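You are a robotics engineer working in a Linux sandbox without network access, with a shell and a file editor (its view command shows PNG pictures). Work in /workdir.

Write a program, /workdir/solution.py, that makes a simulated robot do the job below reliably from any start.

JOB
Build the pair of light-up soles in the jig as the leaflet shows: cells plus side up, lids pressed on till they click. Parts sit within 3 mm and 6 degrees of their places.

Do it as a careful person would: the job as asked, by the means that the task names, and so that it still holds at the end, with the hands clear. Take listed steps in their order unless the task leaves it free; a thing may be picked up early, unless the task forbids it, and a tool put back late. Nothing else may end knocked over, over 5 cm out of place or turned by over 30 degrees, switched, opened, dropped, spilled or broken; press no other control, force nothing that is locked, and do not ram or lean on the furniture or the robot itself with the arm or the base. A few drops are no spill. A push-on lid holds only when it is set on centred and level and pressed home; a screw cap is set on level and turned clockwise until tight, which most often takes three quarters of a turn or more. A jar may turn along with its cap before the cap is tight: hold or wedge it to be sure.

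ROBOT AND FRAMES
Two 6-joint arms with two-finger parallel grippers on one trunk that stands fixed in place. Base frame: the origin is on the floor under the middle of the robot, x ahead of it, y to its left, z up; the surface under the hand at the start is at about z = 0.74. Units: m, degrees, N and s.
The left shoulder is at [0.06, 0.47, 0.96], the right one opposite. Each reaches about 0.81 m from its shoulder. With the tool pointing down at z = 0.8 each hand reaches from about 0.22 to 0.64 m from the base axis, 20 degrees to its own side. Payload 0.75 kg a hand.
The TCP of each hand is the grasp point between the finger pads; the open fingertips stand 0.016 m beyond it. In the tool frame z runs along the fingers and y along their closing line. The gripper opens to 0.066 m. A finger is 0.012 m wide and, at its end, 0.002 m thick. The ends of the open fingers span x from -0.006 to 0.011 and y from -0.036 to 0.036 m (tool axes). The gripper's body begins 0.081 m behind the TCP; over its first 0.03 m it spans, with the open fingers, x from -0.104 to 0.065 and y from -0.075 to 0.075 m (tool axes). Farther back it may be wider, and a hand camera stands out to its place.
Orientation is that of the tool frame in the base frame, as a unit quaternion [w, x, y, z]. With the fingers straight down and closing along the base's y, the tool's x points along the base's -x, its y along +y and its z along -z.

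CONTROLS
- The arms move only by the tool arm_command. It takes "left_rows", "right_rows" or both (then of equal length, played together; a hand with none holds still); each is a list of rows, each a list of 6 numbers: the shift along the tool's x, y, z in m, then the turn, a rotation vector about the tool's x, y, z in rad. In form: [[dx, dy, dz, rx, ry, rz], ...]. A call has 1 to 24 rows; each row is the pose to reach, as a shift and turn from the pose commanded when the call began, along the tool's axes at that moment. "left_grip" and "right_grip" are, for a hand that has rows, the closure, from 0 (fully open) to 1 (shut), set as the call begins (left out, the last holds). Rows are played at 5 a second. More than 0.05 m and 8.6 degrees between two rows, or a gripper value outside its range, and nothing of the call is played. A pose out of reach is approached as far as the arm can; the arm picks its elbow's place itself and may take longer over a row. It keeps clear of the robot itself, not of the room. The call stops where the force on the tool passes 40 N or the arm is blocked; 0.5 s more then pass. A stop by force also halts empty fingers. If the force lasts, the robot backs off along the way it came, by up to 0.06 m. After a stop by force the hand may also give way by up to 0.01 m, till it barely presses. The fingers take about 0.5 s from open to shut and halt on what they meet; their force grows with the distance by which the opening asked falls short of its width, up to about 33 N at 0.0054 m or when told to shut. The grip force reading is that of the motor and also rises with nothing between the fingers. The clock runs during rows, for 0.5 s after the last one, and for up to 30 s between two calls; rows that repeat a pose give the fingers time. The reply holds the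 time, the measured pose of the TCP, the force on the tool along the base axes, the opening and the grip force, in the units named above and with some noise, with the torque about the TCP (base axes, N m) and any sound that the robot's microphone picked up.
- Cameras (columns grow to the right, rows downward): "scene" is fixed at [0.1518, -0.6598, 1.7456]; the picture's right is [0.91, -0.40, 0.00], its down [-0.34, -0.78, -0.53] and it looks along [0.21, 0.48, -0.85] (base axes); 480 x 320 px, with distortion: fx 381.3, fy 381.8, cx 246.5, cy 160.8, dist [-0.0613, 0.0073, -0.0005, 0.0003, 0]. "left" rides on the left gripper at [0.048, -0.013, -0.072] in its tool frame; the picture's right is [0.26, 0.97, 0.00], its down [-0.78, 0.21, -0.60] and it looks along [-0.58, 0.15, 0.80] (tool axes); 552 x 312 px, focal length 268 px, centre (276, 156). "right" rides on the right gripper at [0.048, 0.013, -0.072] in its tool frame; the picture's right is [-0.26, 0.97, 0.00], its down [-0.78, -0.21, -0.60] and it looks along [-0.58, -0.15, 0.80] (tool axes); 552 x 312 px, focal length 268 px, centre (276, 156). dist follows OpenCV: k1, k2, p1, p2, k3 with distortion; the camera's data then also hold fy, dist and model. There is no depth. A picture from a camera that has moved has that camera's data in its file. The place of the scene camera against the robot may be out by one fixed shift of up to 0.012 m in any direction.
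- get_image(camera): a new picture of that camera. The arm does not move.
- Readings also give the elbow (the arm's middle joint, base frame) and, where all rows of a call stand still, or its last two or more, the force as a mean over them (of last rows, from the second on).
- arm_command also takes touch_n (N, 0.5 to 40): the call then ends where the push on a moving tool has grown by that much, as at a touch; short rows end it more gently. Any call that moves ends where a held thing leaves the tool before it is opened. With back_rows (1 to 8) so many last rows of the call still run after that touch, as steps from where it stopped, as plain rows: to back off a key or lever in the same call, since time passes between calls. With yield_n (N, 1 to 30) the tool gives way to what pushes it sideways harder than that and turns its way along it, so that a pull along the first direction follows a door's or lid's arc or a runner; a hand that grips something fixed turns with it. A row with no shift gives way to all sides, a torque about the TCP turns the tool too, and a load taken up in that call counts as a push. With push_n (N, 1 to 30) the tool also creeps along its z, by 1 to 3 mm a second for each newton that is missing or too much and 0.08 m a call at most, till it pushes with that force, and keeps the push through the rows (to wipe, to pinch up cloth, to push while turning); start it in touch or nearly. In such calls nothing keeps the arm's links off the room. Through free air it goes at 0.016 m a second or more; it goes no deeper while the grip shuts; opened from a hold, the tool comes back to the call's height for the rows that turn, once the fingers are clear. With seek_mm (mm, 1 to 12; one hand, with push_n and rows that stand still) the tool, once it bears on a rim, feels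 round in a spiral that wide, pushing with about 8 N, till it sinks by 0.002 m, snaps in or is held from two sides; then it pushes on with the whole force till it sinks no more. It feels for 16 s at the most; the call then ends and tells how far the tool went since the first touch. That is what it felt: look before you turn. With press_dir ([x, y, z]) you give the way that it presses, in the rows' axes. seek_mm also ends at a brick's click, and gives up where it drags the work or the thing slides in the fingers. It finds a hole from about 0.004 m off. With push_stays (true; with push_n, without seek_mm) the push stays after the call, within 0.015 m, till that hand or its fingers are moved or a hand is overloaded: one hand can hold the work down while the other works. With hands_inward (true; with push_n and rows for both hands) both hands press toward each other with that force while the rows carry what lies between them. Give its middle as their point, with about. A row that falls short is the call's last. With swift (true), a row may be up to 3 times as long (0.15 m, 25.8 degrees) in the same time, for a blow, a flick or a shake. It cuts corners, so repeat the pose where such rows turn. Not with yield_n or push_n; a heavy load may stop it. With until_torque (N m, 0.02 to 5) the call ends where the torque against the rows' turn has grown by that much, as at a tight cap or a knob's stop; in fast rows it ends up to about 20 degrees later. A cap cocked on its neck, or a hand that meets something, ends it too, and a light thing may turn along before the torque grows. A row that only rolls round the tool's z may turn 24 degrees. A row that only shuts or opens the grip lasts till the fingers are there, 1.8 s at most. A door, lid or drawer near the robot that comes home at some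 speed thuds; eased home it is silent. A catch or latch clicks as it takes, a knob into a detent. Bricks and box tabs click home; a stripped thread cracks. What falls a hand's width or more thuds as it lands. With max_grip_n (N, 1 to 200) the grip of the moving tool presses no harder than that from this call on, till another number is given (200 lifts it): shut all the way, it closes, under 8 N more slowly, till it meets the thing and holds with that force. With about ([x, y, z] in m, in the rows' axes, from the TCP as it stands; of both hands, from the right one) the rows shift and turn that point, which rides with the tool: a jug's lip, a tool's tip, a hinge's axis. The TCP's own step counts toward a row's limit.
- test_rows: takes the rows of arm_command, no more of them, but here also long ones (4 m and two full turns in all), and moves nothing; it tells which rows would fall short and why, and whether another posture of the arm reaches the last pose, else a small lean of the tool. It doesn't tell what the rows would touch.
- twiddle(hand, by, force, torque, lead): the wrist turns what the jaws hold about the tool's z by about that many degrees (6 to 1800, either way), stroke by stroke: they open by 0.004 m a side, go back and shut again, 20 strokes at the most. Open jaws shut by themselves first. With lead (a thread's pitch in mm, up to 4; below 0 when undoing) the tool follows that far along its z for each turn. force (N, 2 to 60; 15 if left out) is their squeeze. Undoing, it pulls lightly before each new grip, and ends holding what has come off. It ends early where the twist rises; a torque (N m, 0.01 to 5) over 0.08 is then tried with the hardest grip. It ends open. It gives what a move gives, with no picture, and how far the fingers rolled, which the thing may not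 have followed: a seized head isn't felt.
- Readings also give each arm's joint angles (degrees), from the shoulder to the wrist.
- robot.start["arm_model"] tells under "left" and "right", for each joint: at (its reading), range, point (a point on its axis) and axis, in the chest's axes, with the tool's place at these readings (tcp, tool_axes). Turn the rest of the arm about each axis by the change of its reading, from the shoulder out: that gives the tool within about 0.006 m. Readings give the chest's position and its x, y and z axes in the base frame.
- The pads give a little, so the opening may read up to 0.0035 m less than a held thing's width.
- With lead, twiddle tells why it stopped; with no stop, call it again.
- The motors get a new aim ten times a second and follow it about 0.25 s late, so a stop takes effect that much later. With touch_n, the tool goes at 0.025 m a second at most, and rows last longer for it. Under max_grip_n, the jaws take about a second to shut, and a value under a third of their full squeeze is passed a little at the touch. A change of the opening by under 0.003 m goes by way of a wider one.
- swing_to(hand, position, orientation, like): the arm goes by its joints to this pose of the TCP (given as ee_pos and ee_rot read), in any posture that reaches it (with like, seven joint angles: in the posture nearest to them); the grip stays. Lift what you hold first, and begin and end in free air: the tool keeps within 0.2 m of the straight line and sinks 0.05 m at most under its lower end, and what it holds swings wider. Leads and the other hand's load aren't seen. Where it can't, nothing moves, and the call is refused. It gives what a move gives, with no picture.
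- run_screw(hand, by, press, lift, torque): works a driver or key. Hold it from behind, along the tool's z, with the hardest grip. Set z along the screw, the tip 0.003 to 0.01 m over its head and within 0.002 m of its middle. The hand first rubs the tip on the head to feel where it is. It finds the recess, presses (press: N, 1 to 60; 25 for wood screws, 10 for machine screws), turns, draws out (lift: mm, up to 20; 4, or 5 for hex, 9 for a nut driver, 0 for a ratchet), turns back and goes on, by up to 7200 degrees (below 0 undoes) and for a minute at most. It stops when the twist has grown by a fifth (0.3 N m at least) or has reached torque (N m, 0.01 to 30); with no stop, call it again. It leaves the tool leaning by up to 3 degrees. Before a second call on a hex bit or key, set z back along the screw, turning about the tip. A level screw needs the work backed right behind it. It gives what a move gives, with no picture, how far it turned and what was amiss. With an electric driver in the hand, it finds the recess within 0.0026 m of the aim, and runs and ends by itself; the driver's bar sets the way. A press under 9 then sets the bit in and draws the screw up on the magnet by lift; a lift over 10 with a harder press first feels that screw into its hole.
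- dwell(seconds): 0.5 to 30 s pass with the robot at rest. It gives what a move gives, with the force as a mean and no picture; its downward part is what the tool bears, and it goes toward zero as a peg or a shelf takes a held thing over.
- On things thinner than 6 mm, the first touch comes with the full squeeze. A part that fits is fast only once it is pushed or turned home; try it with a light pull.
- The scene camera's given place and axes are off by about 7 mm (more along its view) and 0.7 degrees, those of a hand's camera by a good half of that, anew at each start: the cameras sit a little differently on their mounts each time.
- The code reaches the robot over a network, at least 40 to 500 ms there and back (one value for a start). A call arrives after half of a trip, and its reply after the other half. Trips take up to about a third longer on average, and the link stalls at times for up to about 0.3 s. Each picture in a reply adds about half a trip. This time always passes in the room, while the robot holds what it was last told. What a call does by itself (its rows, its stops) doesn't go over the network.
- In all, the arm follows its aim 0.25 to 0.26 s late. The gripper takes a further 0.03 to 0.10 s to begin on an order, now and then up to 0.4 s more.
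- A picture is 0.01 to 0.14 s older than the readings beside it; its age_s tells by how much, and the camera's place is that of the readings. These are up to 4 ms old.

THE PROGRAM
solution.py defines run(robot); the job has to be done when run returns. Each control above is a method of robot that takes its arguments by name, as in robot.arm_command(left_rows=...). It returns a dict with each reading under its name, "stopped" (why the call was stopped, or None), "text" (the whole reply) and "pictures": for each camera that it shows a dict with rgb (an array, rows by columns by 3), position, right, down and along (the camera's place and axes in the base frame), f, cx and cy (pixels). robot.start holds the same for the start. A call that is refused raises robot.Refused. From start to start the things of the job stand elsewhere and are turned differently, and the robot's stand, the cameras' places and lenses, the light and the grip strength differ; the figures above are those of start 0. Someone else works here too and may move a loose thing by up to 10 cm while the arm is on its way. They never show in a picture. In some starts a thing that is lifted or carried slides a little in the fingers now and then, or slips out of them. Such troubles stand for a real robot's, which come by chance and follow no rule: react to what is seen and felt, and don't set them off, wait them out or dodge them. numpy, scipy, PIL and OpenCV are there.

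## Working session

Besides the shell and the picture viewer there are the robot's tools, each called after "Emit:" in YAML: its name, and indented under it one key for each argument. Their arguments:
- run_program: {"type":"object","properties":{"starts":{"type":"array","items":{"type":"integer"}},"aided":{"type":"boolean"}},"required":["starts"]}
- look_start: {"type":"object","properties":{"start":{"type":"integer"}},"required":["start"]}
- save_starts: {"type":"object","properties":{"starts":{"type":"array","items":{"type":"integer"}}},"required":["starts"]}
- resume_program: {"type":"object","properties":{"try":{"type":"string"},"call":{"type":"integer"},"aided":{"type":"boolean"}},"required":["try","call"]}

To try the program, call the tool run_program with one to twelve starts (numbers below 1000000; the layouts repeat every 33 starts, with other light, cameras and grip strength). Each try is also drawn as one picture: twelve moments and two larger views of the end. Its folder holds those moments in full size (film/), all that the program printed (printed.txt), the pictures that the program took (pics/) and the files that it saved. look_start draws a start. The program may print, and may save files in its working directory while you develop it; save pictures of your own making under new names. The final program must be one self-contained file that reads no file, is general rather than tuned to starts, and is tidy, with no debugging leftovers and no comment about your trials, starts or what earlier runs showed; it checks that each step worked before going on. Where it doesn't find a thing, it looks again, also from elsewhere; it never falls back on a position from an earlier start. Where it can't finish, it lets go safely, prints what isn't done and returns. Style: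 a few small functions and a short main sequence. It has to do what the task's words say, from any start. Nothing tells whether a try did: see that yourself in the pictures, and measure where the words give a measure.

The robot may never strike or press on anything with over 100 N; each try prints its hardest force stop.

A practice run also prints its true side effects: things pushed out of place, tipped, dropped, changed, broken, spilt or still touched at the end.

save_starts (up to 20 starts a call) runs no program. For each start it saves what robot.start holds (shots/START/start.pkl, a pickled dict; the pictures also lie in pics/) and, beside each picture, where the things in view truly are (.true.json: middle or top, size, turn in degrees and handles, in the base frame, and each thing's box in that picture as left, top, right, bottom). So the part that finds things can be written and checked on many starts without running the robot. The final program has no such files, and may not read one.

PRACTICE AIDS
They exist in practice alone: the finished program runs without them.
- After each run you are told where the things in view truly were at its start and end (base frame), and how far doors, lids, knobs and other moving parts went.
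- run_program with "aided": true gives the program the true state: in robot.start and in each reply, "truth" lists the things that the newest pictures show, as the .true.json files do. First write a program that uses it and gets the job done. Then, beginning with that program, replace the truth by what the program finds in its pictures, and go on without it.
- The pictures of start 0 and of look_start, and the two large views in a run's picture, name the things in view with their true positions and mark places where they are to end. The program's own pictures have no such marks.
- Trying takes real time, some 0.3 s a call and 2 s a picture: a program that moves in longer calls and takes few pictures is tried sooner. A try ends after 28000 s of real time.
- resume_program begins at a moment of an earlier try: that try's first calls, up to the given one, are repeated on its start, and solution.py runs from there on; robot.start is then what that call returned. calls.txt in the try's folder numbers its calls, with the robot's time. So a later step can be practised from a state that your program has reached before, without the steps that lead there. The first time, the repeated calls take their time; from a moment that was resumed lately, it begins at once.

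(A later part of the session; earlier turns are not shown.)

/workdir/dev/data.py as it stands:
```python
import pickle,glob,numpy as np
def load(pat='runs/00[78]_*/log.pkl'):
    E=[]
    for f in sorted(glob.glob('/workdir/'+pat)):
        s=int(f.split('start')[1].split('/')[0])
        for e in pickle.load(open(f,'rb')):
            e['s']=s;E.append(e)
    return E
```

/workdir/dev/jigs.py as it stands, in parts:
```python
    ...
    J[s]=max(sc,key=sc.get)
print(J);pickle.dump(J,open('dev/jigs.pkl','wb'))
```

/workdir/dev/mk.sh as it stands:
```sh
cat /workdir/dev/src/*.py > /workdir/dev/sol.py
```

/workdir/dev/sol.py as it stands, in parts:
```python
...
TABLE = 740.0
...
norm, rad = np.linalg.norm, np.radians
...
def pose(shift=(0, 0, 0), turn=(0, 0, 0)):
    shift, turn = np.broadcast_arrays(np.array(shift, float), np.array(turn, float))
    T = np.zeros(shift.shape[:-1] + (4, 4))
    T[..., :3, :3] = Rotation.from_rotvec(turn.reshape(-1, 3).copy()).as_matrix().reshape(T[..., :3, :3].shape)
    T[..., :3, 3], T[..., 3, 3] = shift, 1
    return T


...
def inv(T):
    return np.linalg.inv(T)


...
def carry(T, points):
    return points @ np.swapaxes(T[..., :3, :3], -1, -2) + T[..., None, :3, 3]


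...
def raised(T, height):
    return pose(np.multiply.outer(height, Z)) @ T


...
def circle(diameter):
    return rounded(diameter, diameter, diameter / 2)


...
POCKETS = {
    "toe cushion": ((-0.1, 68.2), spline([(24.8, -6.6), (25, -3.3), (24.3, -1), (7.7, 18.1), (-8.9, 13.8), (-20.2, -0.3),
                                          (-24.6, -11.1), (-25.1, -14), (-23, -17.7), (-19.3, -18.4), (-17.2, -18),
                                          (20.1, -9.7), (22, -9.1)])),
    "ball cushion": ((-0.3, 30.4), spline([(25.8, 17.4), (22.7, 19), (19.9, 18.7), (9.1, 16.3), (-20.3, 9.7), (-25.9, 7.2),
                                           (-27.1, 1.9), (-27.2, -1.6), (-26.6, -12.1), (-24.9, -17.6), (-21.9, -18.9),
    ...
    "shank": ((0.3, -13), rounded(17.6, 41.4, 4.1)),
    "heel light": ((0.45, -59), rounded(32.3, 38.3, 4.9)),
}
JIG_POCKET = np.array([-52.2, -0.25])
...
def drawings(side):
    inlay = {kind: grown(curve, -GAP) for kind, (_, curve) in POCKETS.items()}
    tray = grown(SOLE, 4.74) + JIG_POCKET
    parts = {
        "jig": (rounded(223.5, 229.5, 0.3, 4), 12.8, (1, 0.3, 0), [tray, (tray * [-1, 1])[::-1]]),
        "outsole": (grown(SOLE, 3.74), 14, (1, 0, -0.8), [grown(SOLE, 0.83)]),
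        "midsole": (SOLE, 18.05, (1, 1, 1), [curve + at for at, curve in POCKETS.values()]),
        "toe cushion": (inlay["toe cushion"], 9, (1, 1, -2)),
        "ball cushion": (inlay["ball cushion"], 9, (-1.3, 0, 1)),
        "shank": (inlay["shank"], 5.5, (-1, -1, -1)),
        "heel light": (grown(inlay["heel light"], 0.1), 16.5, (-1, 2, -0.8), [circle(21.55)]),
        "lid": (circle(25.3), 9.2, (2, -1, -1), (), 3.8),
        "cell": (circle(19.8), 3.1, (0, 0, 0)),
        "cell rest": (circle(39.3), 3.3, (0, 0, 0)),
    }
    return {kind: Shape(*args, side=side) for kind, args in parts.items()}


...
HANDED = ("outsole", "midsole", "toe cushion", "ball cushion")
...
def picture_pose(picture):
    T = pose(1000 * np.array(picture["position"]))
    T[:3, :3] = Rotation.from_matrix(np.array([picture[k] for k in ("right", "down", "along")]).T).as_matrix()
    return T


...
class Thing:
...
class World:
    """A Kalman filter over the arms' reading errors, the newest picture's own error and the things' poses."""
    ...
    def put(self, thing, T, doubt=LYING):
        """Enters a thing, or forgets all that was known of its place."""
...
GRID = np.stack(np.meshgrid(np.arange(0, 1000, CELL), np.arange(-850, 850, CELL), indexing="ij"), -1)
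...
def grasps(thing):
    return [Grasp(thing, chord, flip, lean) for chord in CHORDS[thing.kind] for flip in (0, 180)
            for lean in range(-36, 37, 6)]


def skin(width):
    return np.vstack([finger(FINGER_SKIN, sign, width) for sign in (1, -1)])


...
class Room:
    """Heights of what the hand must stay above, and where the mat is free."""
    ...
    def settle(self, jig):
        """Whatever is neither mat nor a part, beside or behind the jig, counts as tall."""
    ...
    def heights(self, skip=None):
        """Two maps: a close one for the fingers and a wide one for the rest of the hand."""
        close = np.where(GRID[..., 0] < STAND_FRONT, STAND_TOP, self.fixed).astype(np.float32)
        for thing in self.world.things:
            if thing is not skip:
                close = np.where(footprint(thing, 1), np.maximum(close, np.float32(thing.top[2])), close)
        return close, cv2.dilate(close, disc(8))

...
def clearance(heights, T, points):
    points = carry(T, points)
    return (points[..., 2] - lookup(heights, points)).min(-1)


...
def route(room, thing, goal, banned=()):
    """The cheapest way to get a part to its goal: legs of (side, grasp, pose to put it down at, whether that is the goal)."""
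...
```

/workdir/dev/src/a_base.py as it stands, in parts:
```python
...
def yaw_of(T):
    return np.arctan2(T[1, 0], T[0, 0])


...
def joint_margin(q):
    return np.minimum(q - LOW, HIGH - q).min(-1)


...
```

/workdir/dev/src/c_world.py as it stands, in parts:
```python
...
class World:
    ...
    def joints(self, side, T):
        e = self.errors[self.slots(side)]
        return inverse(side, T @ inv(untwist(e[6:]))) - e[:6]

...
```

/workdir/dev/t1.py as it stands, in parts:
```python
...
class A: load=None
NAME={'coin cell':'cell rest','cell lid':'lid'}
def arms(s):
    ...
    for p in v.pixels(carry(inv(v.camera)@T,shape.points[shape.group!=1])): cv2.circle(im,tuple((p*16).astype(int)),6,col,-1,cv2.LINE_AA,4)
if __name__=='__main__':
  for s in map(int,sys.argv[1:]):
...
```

View /workdir/start0/pics/000_scene.png

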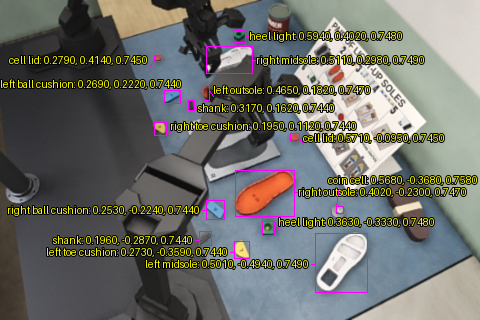

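```bash
cd /workdir && cat > dev/t6.py <<'EOF'
import sys;sys.path.insert(0,'dev')
from sol import *;import pickle,time
np.set_printoptions(precision=1,suppress=True,linewidth=200)
TR=pickle.load(open('dev/truth.pkl','rb'));J=pickle.load(open('dev/jigs.pkl','rb'))
def build(s):
    w=World();jig=Thing('jig',1,None);w.put(jig,pose((*J[s],TABLE),-np.pi/2*Z))
    for o in TR[s]:
        n=o['name'];side=-1 if n.startswith('right') else 1;k=n.replace('left ','').replace('right ','');k={'coin cell':'cell','cell lid':'lid'}.get(k,k)
        T=pose((o['centre'][0]*1000,o['centre'][1]*1000,TABLE),rad(o['yaw'])*Z)
        if k=='cell': w.put(Thing('cell rest',1,None),T);T=raised(T,16)
        w.put(Thing(k,side,None),T)
    r=Room(w);x,y=GRID[...,0]-J[s][0],GRID[...,1]-J[s][1]
    r.mat=(x>-250)&(abs(y)<640)&~((x>220)&(abs(y)<220))&(np.hypot(x-360,y-450)>40)&(x<420)
    r.settle(jig)
    return w,r,jig
def goal(jig,kind,side):
    T=jig.T@pose((JIG_POCKET[0]*side,JIG_POCKET[1],9.8))
    if kind=='outsole': return T
    T=T@pose(4.2*Z)
    if kind=='midsole': return T
    at=POCKETS[kind if kind in POCKETS else 'heel light'][0]
    return T@pose((at[0]*side,at[1],{'heel light':0,'cell':8.8,'lid':12}.get(kind,12.5)))
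if __name__=='__main__':
  for s in map(int,sys.argv[1:]) if len(sys.argv)>1 else range(33):
    w,r,jig=build(s);t0=time.time();msg=''
    for kind in('outsole','midsole','ball cushion','toe cushion','shank','heel light','cell','lid'):
        ts=sorted([t for t in w.things if t.kind==kind],key=lambda t:-t.T[1,3])
        for i,t in enumerate(ts):
            side=t.side if kind in HANDED else (1,-1)[i]
            G=goal(jig,kind,side);legs,c=route(r,t,G)
            msg+=f' {kind[:3]}'+''.join('LR'[l[0]<0]+str(l[1].lean) for l in legs)+(f'({c:.1f})' if c>2.5 else '')+('!!!%s'%t.T[:2,3] if not legs else '')
            t.T=G
    print(s,J[s],msg,round(time.time()-t0))
EOF
sh dev/mk.sh; python3 dev/t6.py
```

```text
0 (385, -25)  outL6 outR6 midL18 midR6 balL6 balR12 toe(inf)!!![195. 112.] toeR18 shaL6 shaR-36R6(4.4) heeL6 heeR6 celL-18 celR-18 lidL6 lidR24 12
1 (435, 125)  outL6 outL12 midL6 midR6L6 balL6 balR6L6 toeL6 toeL0 shaL6 shaR24 heeL6 heeR12 celL-18 celR-18(2.6) lidL6 lidR12 11
2 (435, -75)  outL12 outR6 midL6R0 midR6 balR12 balR6 toeL6R6 toeR24 shaL12 shaR6 heeL6 heeR30 celL-18 lidL6 lidR6 9
3 (535, 175)  outL6 out(inf)!!![584.   6.] midL6 midR18L6 bal(inf)!!![719. 276.] balL12 toe(inf)!!![352. 236.] toeR6L12 shaL6 shaR6L6 heeL30 heeL24 celL-18 celR36L-18(5.1) lidL6 lidR6L6 13
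4 (435, -75)  outL12 outR6 midL12R6 midR6 balL12 balR-30R6(3.6) toeL6R6 toeR24 shaR6 shaR6 heeL6 heeR6 celL-18(2.5) lidL6 lidR6 10
5 (435, 125)  out(inf)!!![620. 103.] out(inf)!!![ 284. -318.] midL6 midR6L6 balL6 balR-12L6 toeL0 toeL0 shaL6 shaR24 heeL6 heeR12 celL-18 celR-18(2.6) lidL6 lidR24 11
6 (485, 75)  outL6 outR24R18(3.2) midL6 mid(inf)!!![ 438. -225.] balL6 balL6L18 toe(inf)!!![350. 357.] toeR6L12 shaL6 shaR18 heeL6 heeR12 celL-24(3.9) celR-18(2.6) lidL6 lidR12 14
7 (485, 75)  out(inf)!!![657. 213.] outR18 midL6 midR6L6 balL6 balL30 toe(inf)!!![694. 410.] toeL6 shaL6 shaR18 heeL6 heeR12 celL-18 celR-18(2.6) lidL6 lidR24 9
8 (485, 25)  outL6 outR12 midL24 mid(inf)!!![ 335. -351.] balR12 toeL-18R30(4.8) toeL18 shaL12 shaR12 heeL30 heeR6 celL-18 celR-18(2.6) lid(inf)!!![665.  75.] lidR6 9
9 (435, 25)  outL6 outR6 mid(inf)!!![708. 301.] midR18L6 balR6 balR6L6 toeL6R12 toeL0 shaL6 shaR6 heeL6 heeR6 celL-18 celR-18 lidL6 lidR0 12
10 (535, 25)  outL6 out(inf)!!![ 682. -107.] midL6R24(2.9) midR6L18 balL18 balR30 toe(inf)!!![363.  24.] toeR6L36(4.9) shaL12 shaR18 heeL6 heeR12 celL36L-18(5.2) celR-18(2.5) lidL6 lidR12 14Traceback (most recent call last):
  File "/workdir/dev/t6.py", line 25, in <module>
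    w,r,jig=build(s);t0=time.time();msg=''
            ~~~~~^^^
  File "/workdir/dev/t6.py", line 14, in build
    r.settle(jig)
    ~~~~~~~~^^^^^
  File "/workdir/dev/sol.py", line 666, in settle
    self.mat |= footprint(thing, 20)
                ~~~~~~~~~^^^^^^^^^^^
  File "/workdir/dev/sol.py", line 641, in footprint
    for z in (0, thing.shape.height):
                 ^^^^^^^^^^^
  File "/workdir/dev/sol.py", line 453, in shape
    return SHAPES[self.side][self.kind]
           ~~~~~~~~~~~~~~~~~^^^^^^^^^^^
KeyError: 'sole leaflet'
```

```bash
cd /workdir && python3 - <<'EOF'
import pickle,collections
TR=pickle.load(open('dev/truth.pkl','rb'))
for s in range(33):
    c=collections.Counter(o['name'] for o in TR[s])
    print(s,len(TR[s]),[ (o['name'],o['centre'],o['size'],o['yaw'],o.get('tilt')) for o in TR[s] if not any(k in o['name'] for k in('sole ','outsole','midsole','cushion','shank','heel','cell')) or 'leaflet' in o['name'] or 'insole' in o['name']])
EOF
cat > dev/t7.py <<'EOF'
import sys;sys.path.insert(0,'dev')
from t6 import *
def why(s,kind,near):
    w,r,jig=build(s);t=min([t for t in w.things if t.kind==kind],key=lambda t:norm(t.T[:2,3]-near));H=r.heights(t)
    print(s,kind,t.side,t.T[:2,3],round(np.degrees(yaw_of(t.T))),J[s])
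    G=goal(jig,kind,t.side)
    for side in(1,-1):
      for nm,P in(('start',t.T),('end',G)):
        R=[]
        for g in grasps(t):
            T=(P@g.T)[None];m=np.degrees(np.minimum(joint_margin(w.joints(side,T)),joint_margin(w.joints(side,raised(T,45)))))[0]
            R.append((m,g.lean,clearance(H[1],T,BODY)[0],clearance(H[0],T,skin(g.opening))[0]))
        R=np.array(R);print(side,nm,R[np.argsort(-R[:,0])[:3]].round(0).tolist())
for a in[(0,'toe cushion',(195,112)),(3,'outsole',(584,6)),(3,'ball cushion',(719,276)),(3,'toe cushion',(352,236)),(5,'outsole',(620,103)),(5,'outsole',(284,-318)),(6,'midsole',(438,-225)),(6,'toe cushion',(350,357)),(7,'outsole',(657,213)),(7,'toe cushion',(694,410)),(8,'midsole',(335,-351)),(8,'lid',(665,75)),(9,'midsole',(708,301)),(10,'outsole',(682,-107)),(10,'toe cushion',(363,24))]: why(*a)
EOF
python3 dev/t7.py
```

```text
0 16 []
1 16 []
2 16 []
3 16 []
4 16 []
5 16 []
6 16 []
7 16 []
8 16 []
9 16 []
10 16 []
11 16 [('sole leaflet', [0.75, -0.037, 0.873], [0.42, 0.193, 0.265], -92.0, 0)]
12 16 []
13 15 []
14 16 []
15 16 []
16 16 []
17 16 []
18 16 []
19 16 []
20 16 []
21 16 []
22 16 []
23 16 []
24 16 []
25 16 []
26 16 [('sole leaflet', [0.735, -0.051, 0.873], [0.42, 0.193, 0.265], -92.0, 0)]
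27 16 []
28 16 []
29 16 []
30 14 []
31 16 []
32 16 []
0 toe cushion -1 [195. 112.] -46 (385, -25)
1 start [[35.0, 6.0, -10.0, -91.0], [32.0, 12.0, -8.0, -91.0], [31.0, 0.0, -12.0, -90.0]]
1 end [[-3.0, 36.0, 36.0, 17.0], [-5.0, -36.0, 47.0, 18.0], [-9.0, -6.0, 90.0, 18.0]]
-1 start [[15.0, -36.0, -45.0, -90.0], [14.0, 36.0, -41.0, -91.0], [14.0, 30.0, -31.0, -91.0]]
-1 end [[25.0, 24.0, 63.0, 17.0], [25.0, -24.0, 79.0, 18.0], [25.0, -30.0, 70.0, 18.0]]
3 outsole -1 [584.   6.] 93 (535, 175)
1 start [[-11.0, 0.0, 85.0, 7.0], [-11.0, 0.0, 85.0, 7.0], [-11.0, -6.0, 78.0, 7.0]]
1 end [[24.0, -36.0, 46.0, 4.0], [23.0, 30.0, 48.0, 3.0], [23.0, -30.0, 42.0, 4.0]]
-1 start [[-11.0, 0.0, 85.0, 7.0], [-11.0, 0.0, 85.0, 7.0], [-11.0, -6.0, 78.0, 7.0]]
-1 end [[-11.0, 0.0, 82.0, 4.0], [-11.0, 0.0, 82.0, 4.0], [-11.0, -6.0, 75.0, 4.0]]
3 ball cushion 1 [719. 276.] -178 (535, 175)
1 start [[-0.0, 36.0, 9.0, 4.0], [-1.0, -36.0, 21.0, 5.0], [-5.0, 30.0, 24.0, 4.0]]
1 end [[26.0, 24.0, 64.0, 17.0], [25.0, -24.0, 66.0, 18.0], [24.0, 18.0, 78.0, 17.0]]
-1 start [[-11.0, 0.0, -54.0, 5.0], [-11.0, 0.0, -63.0, -47.0], [-11.0, 0.0, -54.0, -43.0]]
-1 end [[-10.0, 0.0, 96.0, 18.0], [-10.0, 0.0, 96.0, 18.0], [-10.0, -6.0, 90.0, 18.0]]
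3 toe cushion -1 [352. 236.] -52 (535, 175)
1 start [[37.0, 6.0, 77.0, 4.0], [34.0, 12.0, 65.0, 4.0], [31.0, 18.0, 52.0, 4.0]]
1 end [[-9.0, 0.0, 96.0, 18.0], [-9.0, -6.0, 90.0, 18.0], [-9.0, -6.0, 90.0, 18.0]]
-1 start [[-11.0, 0.0, 83.0, 5.0], [-11.0, 0.0, 83.0, 5.0], [-11.0, -6.0, 63.0, 5.0]]
-1 end [[-10.0, -6.0, 90.0, 18.0], [-10.0, 0.0, 96.0, 18.0], [-10.0, 0.0, 96.0, 18.0]]
5 outsole 1 [620. 103.] 179 (435, 125)
1 start [[-7.0, 36.0, -128.0, -50.0], [-7.0, -36.0, -100.0, -48.0], [-11.0, 30.0, -113.0, -46.0]]
1 end [[34.0, 6.0, 84.0, 3.0], [33.0, -6.0, 75.0, 4.0], [32.0, 0.0, 82.0, 4.0]]
-1 start [[-11.0, 0.0, -33.0, -28.0], [-11.0, 0.0, -48.0, -24.0], [-11.0, -6.0, -37.0, -26.0]]
-1 end [[-10.0, 0.0, 82.0, 4.0], [-11.0, 0.0, 82.0, 4.0], [-11.0, -6.0, 75.0, 4.0]]
5 outsole -1 [ 284. -318.] 164 (435, 125)
1 start [[-11.0, 0.0, 85.0, 7.0], [-11.0, 0.0, 9.0, 7.0], [-11.0, -6.0, 20.0, 7.0]]
1 end [[26.0, -30.0, 42.0, 4.0], [26.0, -36.0, 46.0, 4.0], [26.0, 30.0, 48.0, 3.0]]
-1 start [[40.0, 18.0, 48.0, 6.0], [37.0, 24.0, 35.0, 6.0], [35.0, 12.0, 61.0, 6.0]]
-1 end [[-1.0, 36.0, 34.0, 3.0], [-1.0, -36.0, 46.0, 4.0], [-2.0, 30.0, 48.0, 3.0]]
6 midsole 1 [ 438. -225.] -91 (485, 75)
1 start [[-11.0, 0.0, 90.0, 12.0], [-11.0, 0.0, 90.0, 12.0], [-11.0, -6.0, 84.0, 12.0]]
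1 end [[28.0, 24.0, 63.0, 12.0], [28.0, -24.0, 61.0, 14.0], [28.0, -30.0, 52.0, 14.0]]
-1 start [[33.0, 0.0, 90.0, 12.0], [31.0, -6.0, 84.0, 12.0], [30.0, 6.0, 83.0, 11.0]]
-1 end [[-10.0, 0.0, 91.0, 13.0], [-10.0, -6.0, 85.0, 13.0], [-10.0, 0.0, 91.0, 13.0]]
6 toe cushion -1 [350. 357.] -170 (485, 75)
1 start [[38.0, 12.0, 59.0, 4.0], [37.0, 18.0, 46.0, 4.0], [34.0, 24.0, 33.0, 4.0]]
1 end [[-9.0, 0.0, 96.0, 18.0], [-9.0, -6.0, 90.0, 18.0], [-9.0, 0.0, 96.0, 18.0]]
-1 start [[-11.0, 0.0, 83.0, 5.0], [-11.0, 0.0, 83.0, 5.0], [-11.0, -6.0, 76.0, 5.0]]
-1 end [[-3.0, 36.0, 35.0, 17.0], [-5.0, -36.0, 46.0, 18.0], [-9.0, -6.0, 90.0, 18.0]]
7 outsole 1 [657. 213.] 39 (485, 75)
1 start [[5.0, 36.0, 2.0, -19.0], [4.0, -36.0, 3.0, -17.0], [1.0, 30.0, 4.0, -19.0]]
1 end [[27.0, 24.0, 54.0, 3.0], [27.0, -24.0, 51.0, 4.0], [27.0, -30.0, 42.0, 4.0]]
-1 start [[-11.0, 0.0, -74.0, -24.0], [-11.0, 0.0, -32.0, -28.0], [-11.0, -6.0, -43.0, -30.0]]
-1 end [[-10.0, 0.0, 82.0, 4.0], [-10.0, 0.0, 82.0, 4.0], [-10.0, -6.0, 75.0, 4.0]]
7 toe cushion -1 [694. 410.] 136 (485, 75)
1 start [[4.0, 36.0, 22.0, 4.0], [4.0, -36.0, 15.0, 5.0], [3.0, 30.0, 37.0, 4.0]]
1 end [[-9.0, 0.0, 96.0, 18.0], [-9.0, -6.0, 90.0, 18.0], [-9.0, 0.0, 96.0, 18.0]]
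-1 start [[-11.0, 0.0, 83.0, 5.0], [-11.0, 0.0, 83.0, 5.0], [-11.0, -6.0, 76.0, 5.0]]
-1 end [[-3.0, 36.0, 35.0, 17.0], [-5.0, -36.0, 46.0, 18.0], [-9.0, -6.0, 90.0, 18.0]]
8 midsole 1 [ 335. -351.] 20 (485, 25)
1 start [[-11.0, 0.0, 90.0, 12.0], [-11.0, 0.0, 90.0, 12.0], [-11.0, -6.0, 84.0, 12.0]]
1 end [[23.0, -36.0, 43.0, 13.0], [23.0, 36.0, 44.0, 12.0], [23.0, -30.0, 52.0, 14.0]]
-1 start [[40.0, 36.0, 30.0, 11.0], [40.0, 30.0, 44.0, 11.0], [38.0, 36.0, 30.0, 11.0]]
-1 end [[-10.0, 0.0, 91.0, 13.0], [-10.0, -6.0, 85.0, 13.0], [-10.0, 0.0, 91.0, 13.0]]
8 lid 1 [665.  75.] 11 (485, 25)
1 start [[-6.0, 36.0, 11.0, 5.0], [-9.0, 36.0, 11.0, 5.0], [-9.0, -36.0, 12.0, 6.0]]
1 end [[28.0, -18.0, 87.0, 19.0], [28.0, -18.0, 87.0, 19.0], [28.0, 18.0, 83.0, 18.0]]
-1 start [[-11.0, 0.0, -74.0, -20.0], [-11.0, 0.0, -74.0, -33.0], [-11.0, 0.0, -53.0, 6.0]]
-1 end [[15.0, -36.0, 48.0, 19.0], [14.0, 36.0, 37.0, 18.0], [14.0, -36.0, 48.0, 19.0]]
9 midsole -1 [708. 301.] 93 (435, 25)
1 start [[3.0, 36.0, -22.0, -32.0], [2.0, -36.0, -18.0, -29.0], [-2.0, 30.0, -17.0, -27.0]]
1 end [[13.0, -36.0, 43.0, 13.0], [13.0, 36.0, 35.0, 12.0], [12.0, 30.0, 49.0, 12.0]]
-1 start [[-11.0, 0.0, -4.0, -10.0], [-11.0, 0.0, -4.0, -10.0], [-11.0, -6.0, -3.0, -12.0]]
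-1 end [[20.0, -36.0, 43.0, 13.0], [20.0, -30.0, 52.0, 14.0], [20.0, 30.0, 49.0, 12.0]]
10 outsole -1 [ 682. -107.] -18 (535, 25)
1 start [[-11.0, 0.0, -22.0, 7.0], [-11.0, 0.0, 4.0, 7.0], [-11.0, -6.0, -7.0, 7.0]]
1 end [[-1.0, 36.0, 25.0, 3.0], [-1.0, -36.0, 46.0, 4.0], [-4.0, 30.0, 39.0, 3.0]]
-1 start [[-11.0, 0.0, 4.0, 7.0], [-11.0, 0.0, -22.0, 7.0], [-11.0, -6.0, -7.0, 7.0]]
-1 end [[10.0, 36.0, 25.0, 3.0], [10.0, -36.0, 46.0, 4.0], [9.0, 30.0, 39.0, 3.0]]
10 toe cushion -1 [363.  24.] 86 (535, 25)
1 start [[22.0, -30.0, 31.0, 5.0], [22.0, 30.0, 24.0, 4.0], [22.0, -36.0, 21.0, 5.0]]
1 end [[-9.0, 0.0, 96.0, 18.0], [-9.0, -6.0, 90.0, 18.0], [-9.0, 0.0, 96.0, 18.0]]
-1 start [[21.0, -24.0, 52.0, 5.0], [18.0, -18.0, 61.0, 5.0], [16.0, 24.0, 51.0, 4.0]]
-1 end [[-9.0, -6.0, 90.0, 18.0], [-9.0, 0.0, 96.0, 18.0], [-9.0, 0.0, 96.0, 18.0]]
```

```bash
cd /workdir && python3 - <<'EOF'
import pickle,collections
TR=pickle.load(open('dev/truth.pkl','rb'))
print([(s,o['name'],o['centre'][:2],o['yaw']) for s in range(33) for o in TR[s] if o['centre'][0]<0.25])
import sys;sys.path.insert(0,'dev')
from data import *
from sol import *
E=load()
for i,e in enumerate(E):
    if e['s']==0: T=picture_pose(e['pic']);print(i,e['name'],T[:3,3].round(),T[:3,2].round(2))
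EOF
```

```text
[(0, 'right toe cushion', [0.195, 0.112], -46.0), (0, 'shank', [0.196, -0.287], 109.0), (2, 'left ball cushion', [0.249, -0.003], 1.0), (5, 'left toe cushion', [0.233, 0.047], 20.0), (9, 'cell lid', [0.238, -0.229], -53.0), (11, 'shank', [0.241, 0.078], 121.0), (11, 'right ball cushion', [0.247, -0.03], -11.0), (14, 'left toe cushion', [0.247, -0.079], -12.0), (14, 'shank', [0.247, 0.307], 36.0), (15, 'heel light', [0.245, -0.308], -1.0), (17, 'right ball cushion', [0.246, -0.275], 161.0), (17, 'shank', [0.243, 0.089], -62.0), (18, 'left toe cushion', [0.245, 0.03], -26.0), (20, 'left toe cushion', [0.229, 0.004], 97.0), (24, 'left ball cushion', [0.235, 0.021], -22.0), (28, 'left toe cushion', [0.235, -0.16], -124.0), (28, 'cell lid', [0.247, 0.431], 176.0), (29, 'left outsole', [0.247, 0.325], -11.0), (29, 'right toe cushion', [0.239, 0.04], 166.0), (30, 'left ball cushion', [0.231, 0.363], -77.0), (30, 'right toe cushion', [0.237, 0.252], 99.0)]
0 jig [ 291.   24. 1002.] [ 0.44 -0.15 -0.89]
1 jig [242. 111. 954.] [ 0.59 -0.42 -0.69]
2 jig [321. 169. 943.] [ 0.32 -0.69 -0.64]
3 jig [457.  25. 974.] [-0.38 -0.1  -0.92]
4 jig [409. -44. 997.] [-0.1   0.28 -0.96]
5 jig [402.  10. 994.] [-0.14 -0.01 -0.99]
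6 jig [345.  76. 979.] [ 0.24 -0.38 -0.89]
7 left outsole [469. 161. 961.] [-0.09  0.15 -0.99]
8 left outsole [504. 215. 956.] [-0.27 -0.14 -0.95]
9 coin cell [406. 434. 884.] [-0.1  -0.29 -0.95]
10 right midsole [376. 276. 913.] [ 0.71  0.12 -0.69]
11 right midsole [407. 405. 896.] [ 0.56 -0.56 -0.61]
12 jig [383.  10. 958.] [ 0.04 -0.14 -0.99]
13 jig [ 234. -101.  918.] [ 0.69  0.42 -0.58]
14 jig [297.  -8. 986.] [ 0.46  0.06 -0.88]
15 jig [279. -32. 946.] [ 0.54  0.14 -0.83]
16 jig [288. -47. 986.] [ 0.46  0.22 -0.86]
17 jig [412.  59. 985.] [-0.14 -0.33 -0.93]
18 jig [ 270. -160.  949.] [ 0.48  0.58 -0.66]
19 left midsole [ 432. -517.  946.] [ 0.43  0.16 -0.89]
20 left midsole [ 606. -489.  935.] [-0.57 -0.01 -0.82]
21 right outsole [ 371. -331.  932.] [ 0.19  0.57 -0.8 ]
22 right outsole [ 323. -334.  916.] [ 0.43  0.56 -0.71]
23 coin cell [ 589. -358.  886.] [-0.29 -0.14 -0.95]
```

```bash
cd /workdir && python3 - <<'EOF'
import sys;sys.path.insert(0,'dev')
from data import *
from sol import *
E=[e for e in load() if e['s']==0]
ims=[]
for i in (3,4,5,17,7,8):
    p=E[i]['pic'];C=picture_pose(p);im=cv2.convertScaleAbs(p['rgb'][...,::-1],alpha=1.4)
    for z,col in((740,(0,255,0)),(833,(0,0,255))):
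        P=carry(inv(C),np.array([(180,y,z) for y in range(-400,401,10)],float));P=P[P[:,2]>10]
        for u in p['f']*P[:,:2]/P[:,2:]+[p['cx'],p['cy']]: cv2.circle(im,tuple(u.astype(int)),1,col,-1)
    ims.append(im[::-1,::-1])
cv2.imwrite('v/a.png',np.vstack([np.hstack(ims[i:i+3]) for i in (0,3)]))
EOF
```

```text
(no output)
```

View /workdir/v/a.png

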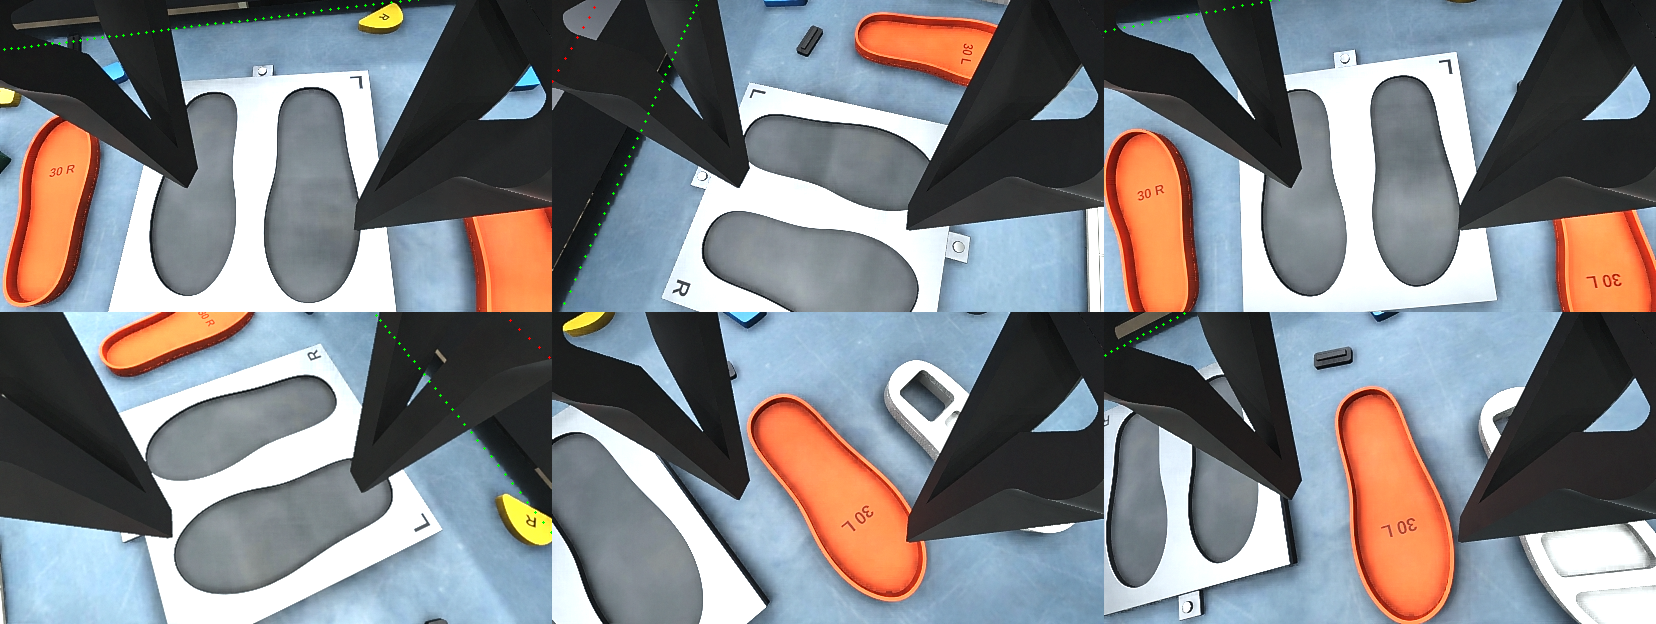

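```bash
cd /workdir && python3 - <<'EOF'
import pickle,numpy as np
np.set_printoptions(precision=2,suppress=True,linewidth=220)
for s in (0,6):
    log,st=pickle.load(open(f'runs/011_start{s}/servo.pkl','rb'))
    for h in('left','right'):
        for ip in(0,1):
            A=np.array([l[4] for l in log if l[0]==ip and l[1]=='slow' and l[2]==h]);B=np.array([l[3] for l in log if l[0]==ip and l[1]=='slow' and l[2]==h])
            print(s,h,ip,A.mean(0),A.std(0),B.mean(0),B.std(0))
        for j in(1,2,4): print('   j',j,np.array([x[2][h][j] for x in st if x[0]==j]))
EOF
head -20 runs/011_start0/calls.txt | cut -c1-200; head -30 runs/008_start6/calls.txt | cut -c1-150
```

```text
0 left 0 [-0.01 -0.64 -0.41 -0.41  0.31  0.24] [0.09 0.1  0.16 0.13 0.14 0.21] [ 1.05 -2.62  7.2 ] [0.43 0.57 0.8 ]
0 left 1 [ 0.02 -0.53 -0.44 -0.63  0.51  0.21] [0.09 0.09 0.14 0.13 0.16 0.16] [ 0.8  -1.99  7.69] [0.24 0.66 0.72]
   j 1 [1.05 1.   0.98 0.98 0.97 0.91 0.93 0.91 1.17 1.27 1.27 1.22 1.24 1.27 1.23 1.16 1.12]
   j 2 [-0.02 -0.05  0.07  0.47  0.84  0.89  0.97  1.24  1.41  1.35  1.33  1.35  1.4   1.29  0.8   0.68  0.63]
   j 4 [0.08 0.18 0.23 0.69 0.84 0.87 1.56 1.67 1.8  1.86 1.4  1.47 1.13 1.2  1.04 0.94 0.65]
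0 right 0 [-0.03 -0.44 -0.64  0.12  0.72 -0.07] [0.11 0.12 0.14 0.13 0.2  0.1 ] [1.74 1.47 6.6 ] [0.65 0.47 1.05]
0 right 1 [ 0.01 -0.31 -0.71  0.2   0.83  0.  ] [0.04 0.07 0.19 0.11 0.21 0.24] [1.14 1.29 6.47] [0.31 0.5  0.58]
   j 1 [1.51 1.51 1.49 1.45 1.46 1.45 1.36 1.41 1.44 1.45 1.44 1.39 1.41 1.42 1.35 1.35 1.38]
   j 2 [-0.44 -0.42  0.36  0.53  0.54  0.57  0.81  0.96  0.88  0.89  0.93  0.81  0.53  0.57  0.46  0.02 -0.28]
   j 4 [0.87 0.58 0.86 0.73 1.   1.24 1.19 2.17 1.96 2.06 1.93 2.   1.04 0.86 0.9  1.13 1.18]
6 left 0 [-0.02 -0.46 -0.47 -0.44  0.52  0.35] [0.06 0.12 0.2  0.13 0.19 0.12] [ 0.52 -2.16  5.83] [0.3  0.67 0.87]
6 left 1 [ 0.03 -0.22 -0.64 -0.56  0.67  0.24] [0.06 0.09 0.19 0.2  0.2  0.17] [ 0.82 -1.66  5.33] [0.52 0.5  0.77]
   j 1 [1.5  1.5  1.39 1.44 1.41 1.39 1.43 1.43 1.43 1.46 1.54 1.48 1.42 1.45 1.4  1.41 1.39]
   j 2 [-0.16 -0.17 -0.13  0.04  0.87  0.78  0.79  1.18  1.12  1.12  1.15  1.22  0.88  0.81  0.6   0.07 -0.  ]
   j 4 [0.47 0.5  0.46 0.54 1.15 1.55 1.53 1.59 2.33 2.16 1.9  1.58 1.6  1.64 0.93 0.91 0.89]
6 right 0 [-0.05 -0.52 -0.56  0.49  0.58 -0.33] [0.08 0.08 0.15 0.14 0.13 0.2 ] [1.12 2.1  6.77] [0.6  0.67 0.54]
6 right 1 [ 0.01 -0.36 -0.61  0.5   0.79 -0.2 ] [0.06 0.15 0.31 0.09 0.25 0.15] [0.44 1.8  6.41] [0.63 0.64 0.64]
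   j 1 [0.98 1.   0.92 0.96 0.92 0.94 0.89 0.94 1.1  1.1  1.09 1.13 1.13 1.21 1.21 1.15 1.16]
   j 2 [-0.47 -0.55 -0.33 -0.01  0.07  0.41  0.79  0.8   0.86  1.03  0.89  0.87  0.8   0.64  0.61 -0.07 -0.03]
   j 4 [0.78 0.43 0.52 0.54 0.89 1.01 1.31 1.4  1.98 2.29 2.3  2.18 1.35 1.34 1.28 1.11 0.92]
1 1.9 s arm_command
2 3.9 s arm_command
3 5.1 s arm_command
4 6.5 s arm_command
5 7.7 s arm_command
6 11.1 s arm_command
7 12.3 s arm_command
8 15.6 s arm_command
9 16.8 s arm_command
10 20.0 s arm_command
11 21.2 s arm_command
12 24.6 s arm_command
13 25.8 s arm_command
14 27.2 s arm_command
15 28.5 s arm_command
16 31.9 s arm_command
17 33.1 s arm_command
18 36.4 s arm_command
19 37.6 s arm_command
20 40.8 s arm_command
1 2.7 s arm_command
2 5.5 s arm_command
3 8.2 s arm_command
4 9.8 s arm_command
5 10.0 s get_image
6 11.2 s arm_command
7 13.6 s arm_command
8 15.1 s arm_command
9 15.4 s get_image
10 16.6 s arm_command
11 22.3 s arm_command
12 24.2 s arm_command
13 24.4 s get_image
14 29.8 s arm_command
15 31.3 s arm_command
16 31.5 s get_image
17 32.8 s arm_command
18 34.8 s arm_command
19 36.3 s arm_command
20 36.5 s get_image
21 37.8 s arm_command
22 43.5 s arm_command
23 44.4 s arm_command
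24 46.0 s arm_command
25 46.2 s get_image
26 47.5 s arm_command
27 52.2 s arm_command
28 53.8 s arm_command
29 54.0 s get_image
30 55.2 s arm_command
```

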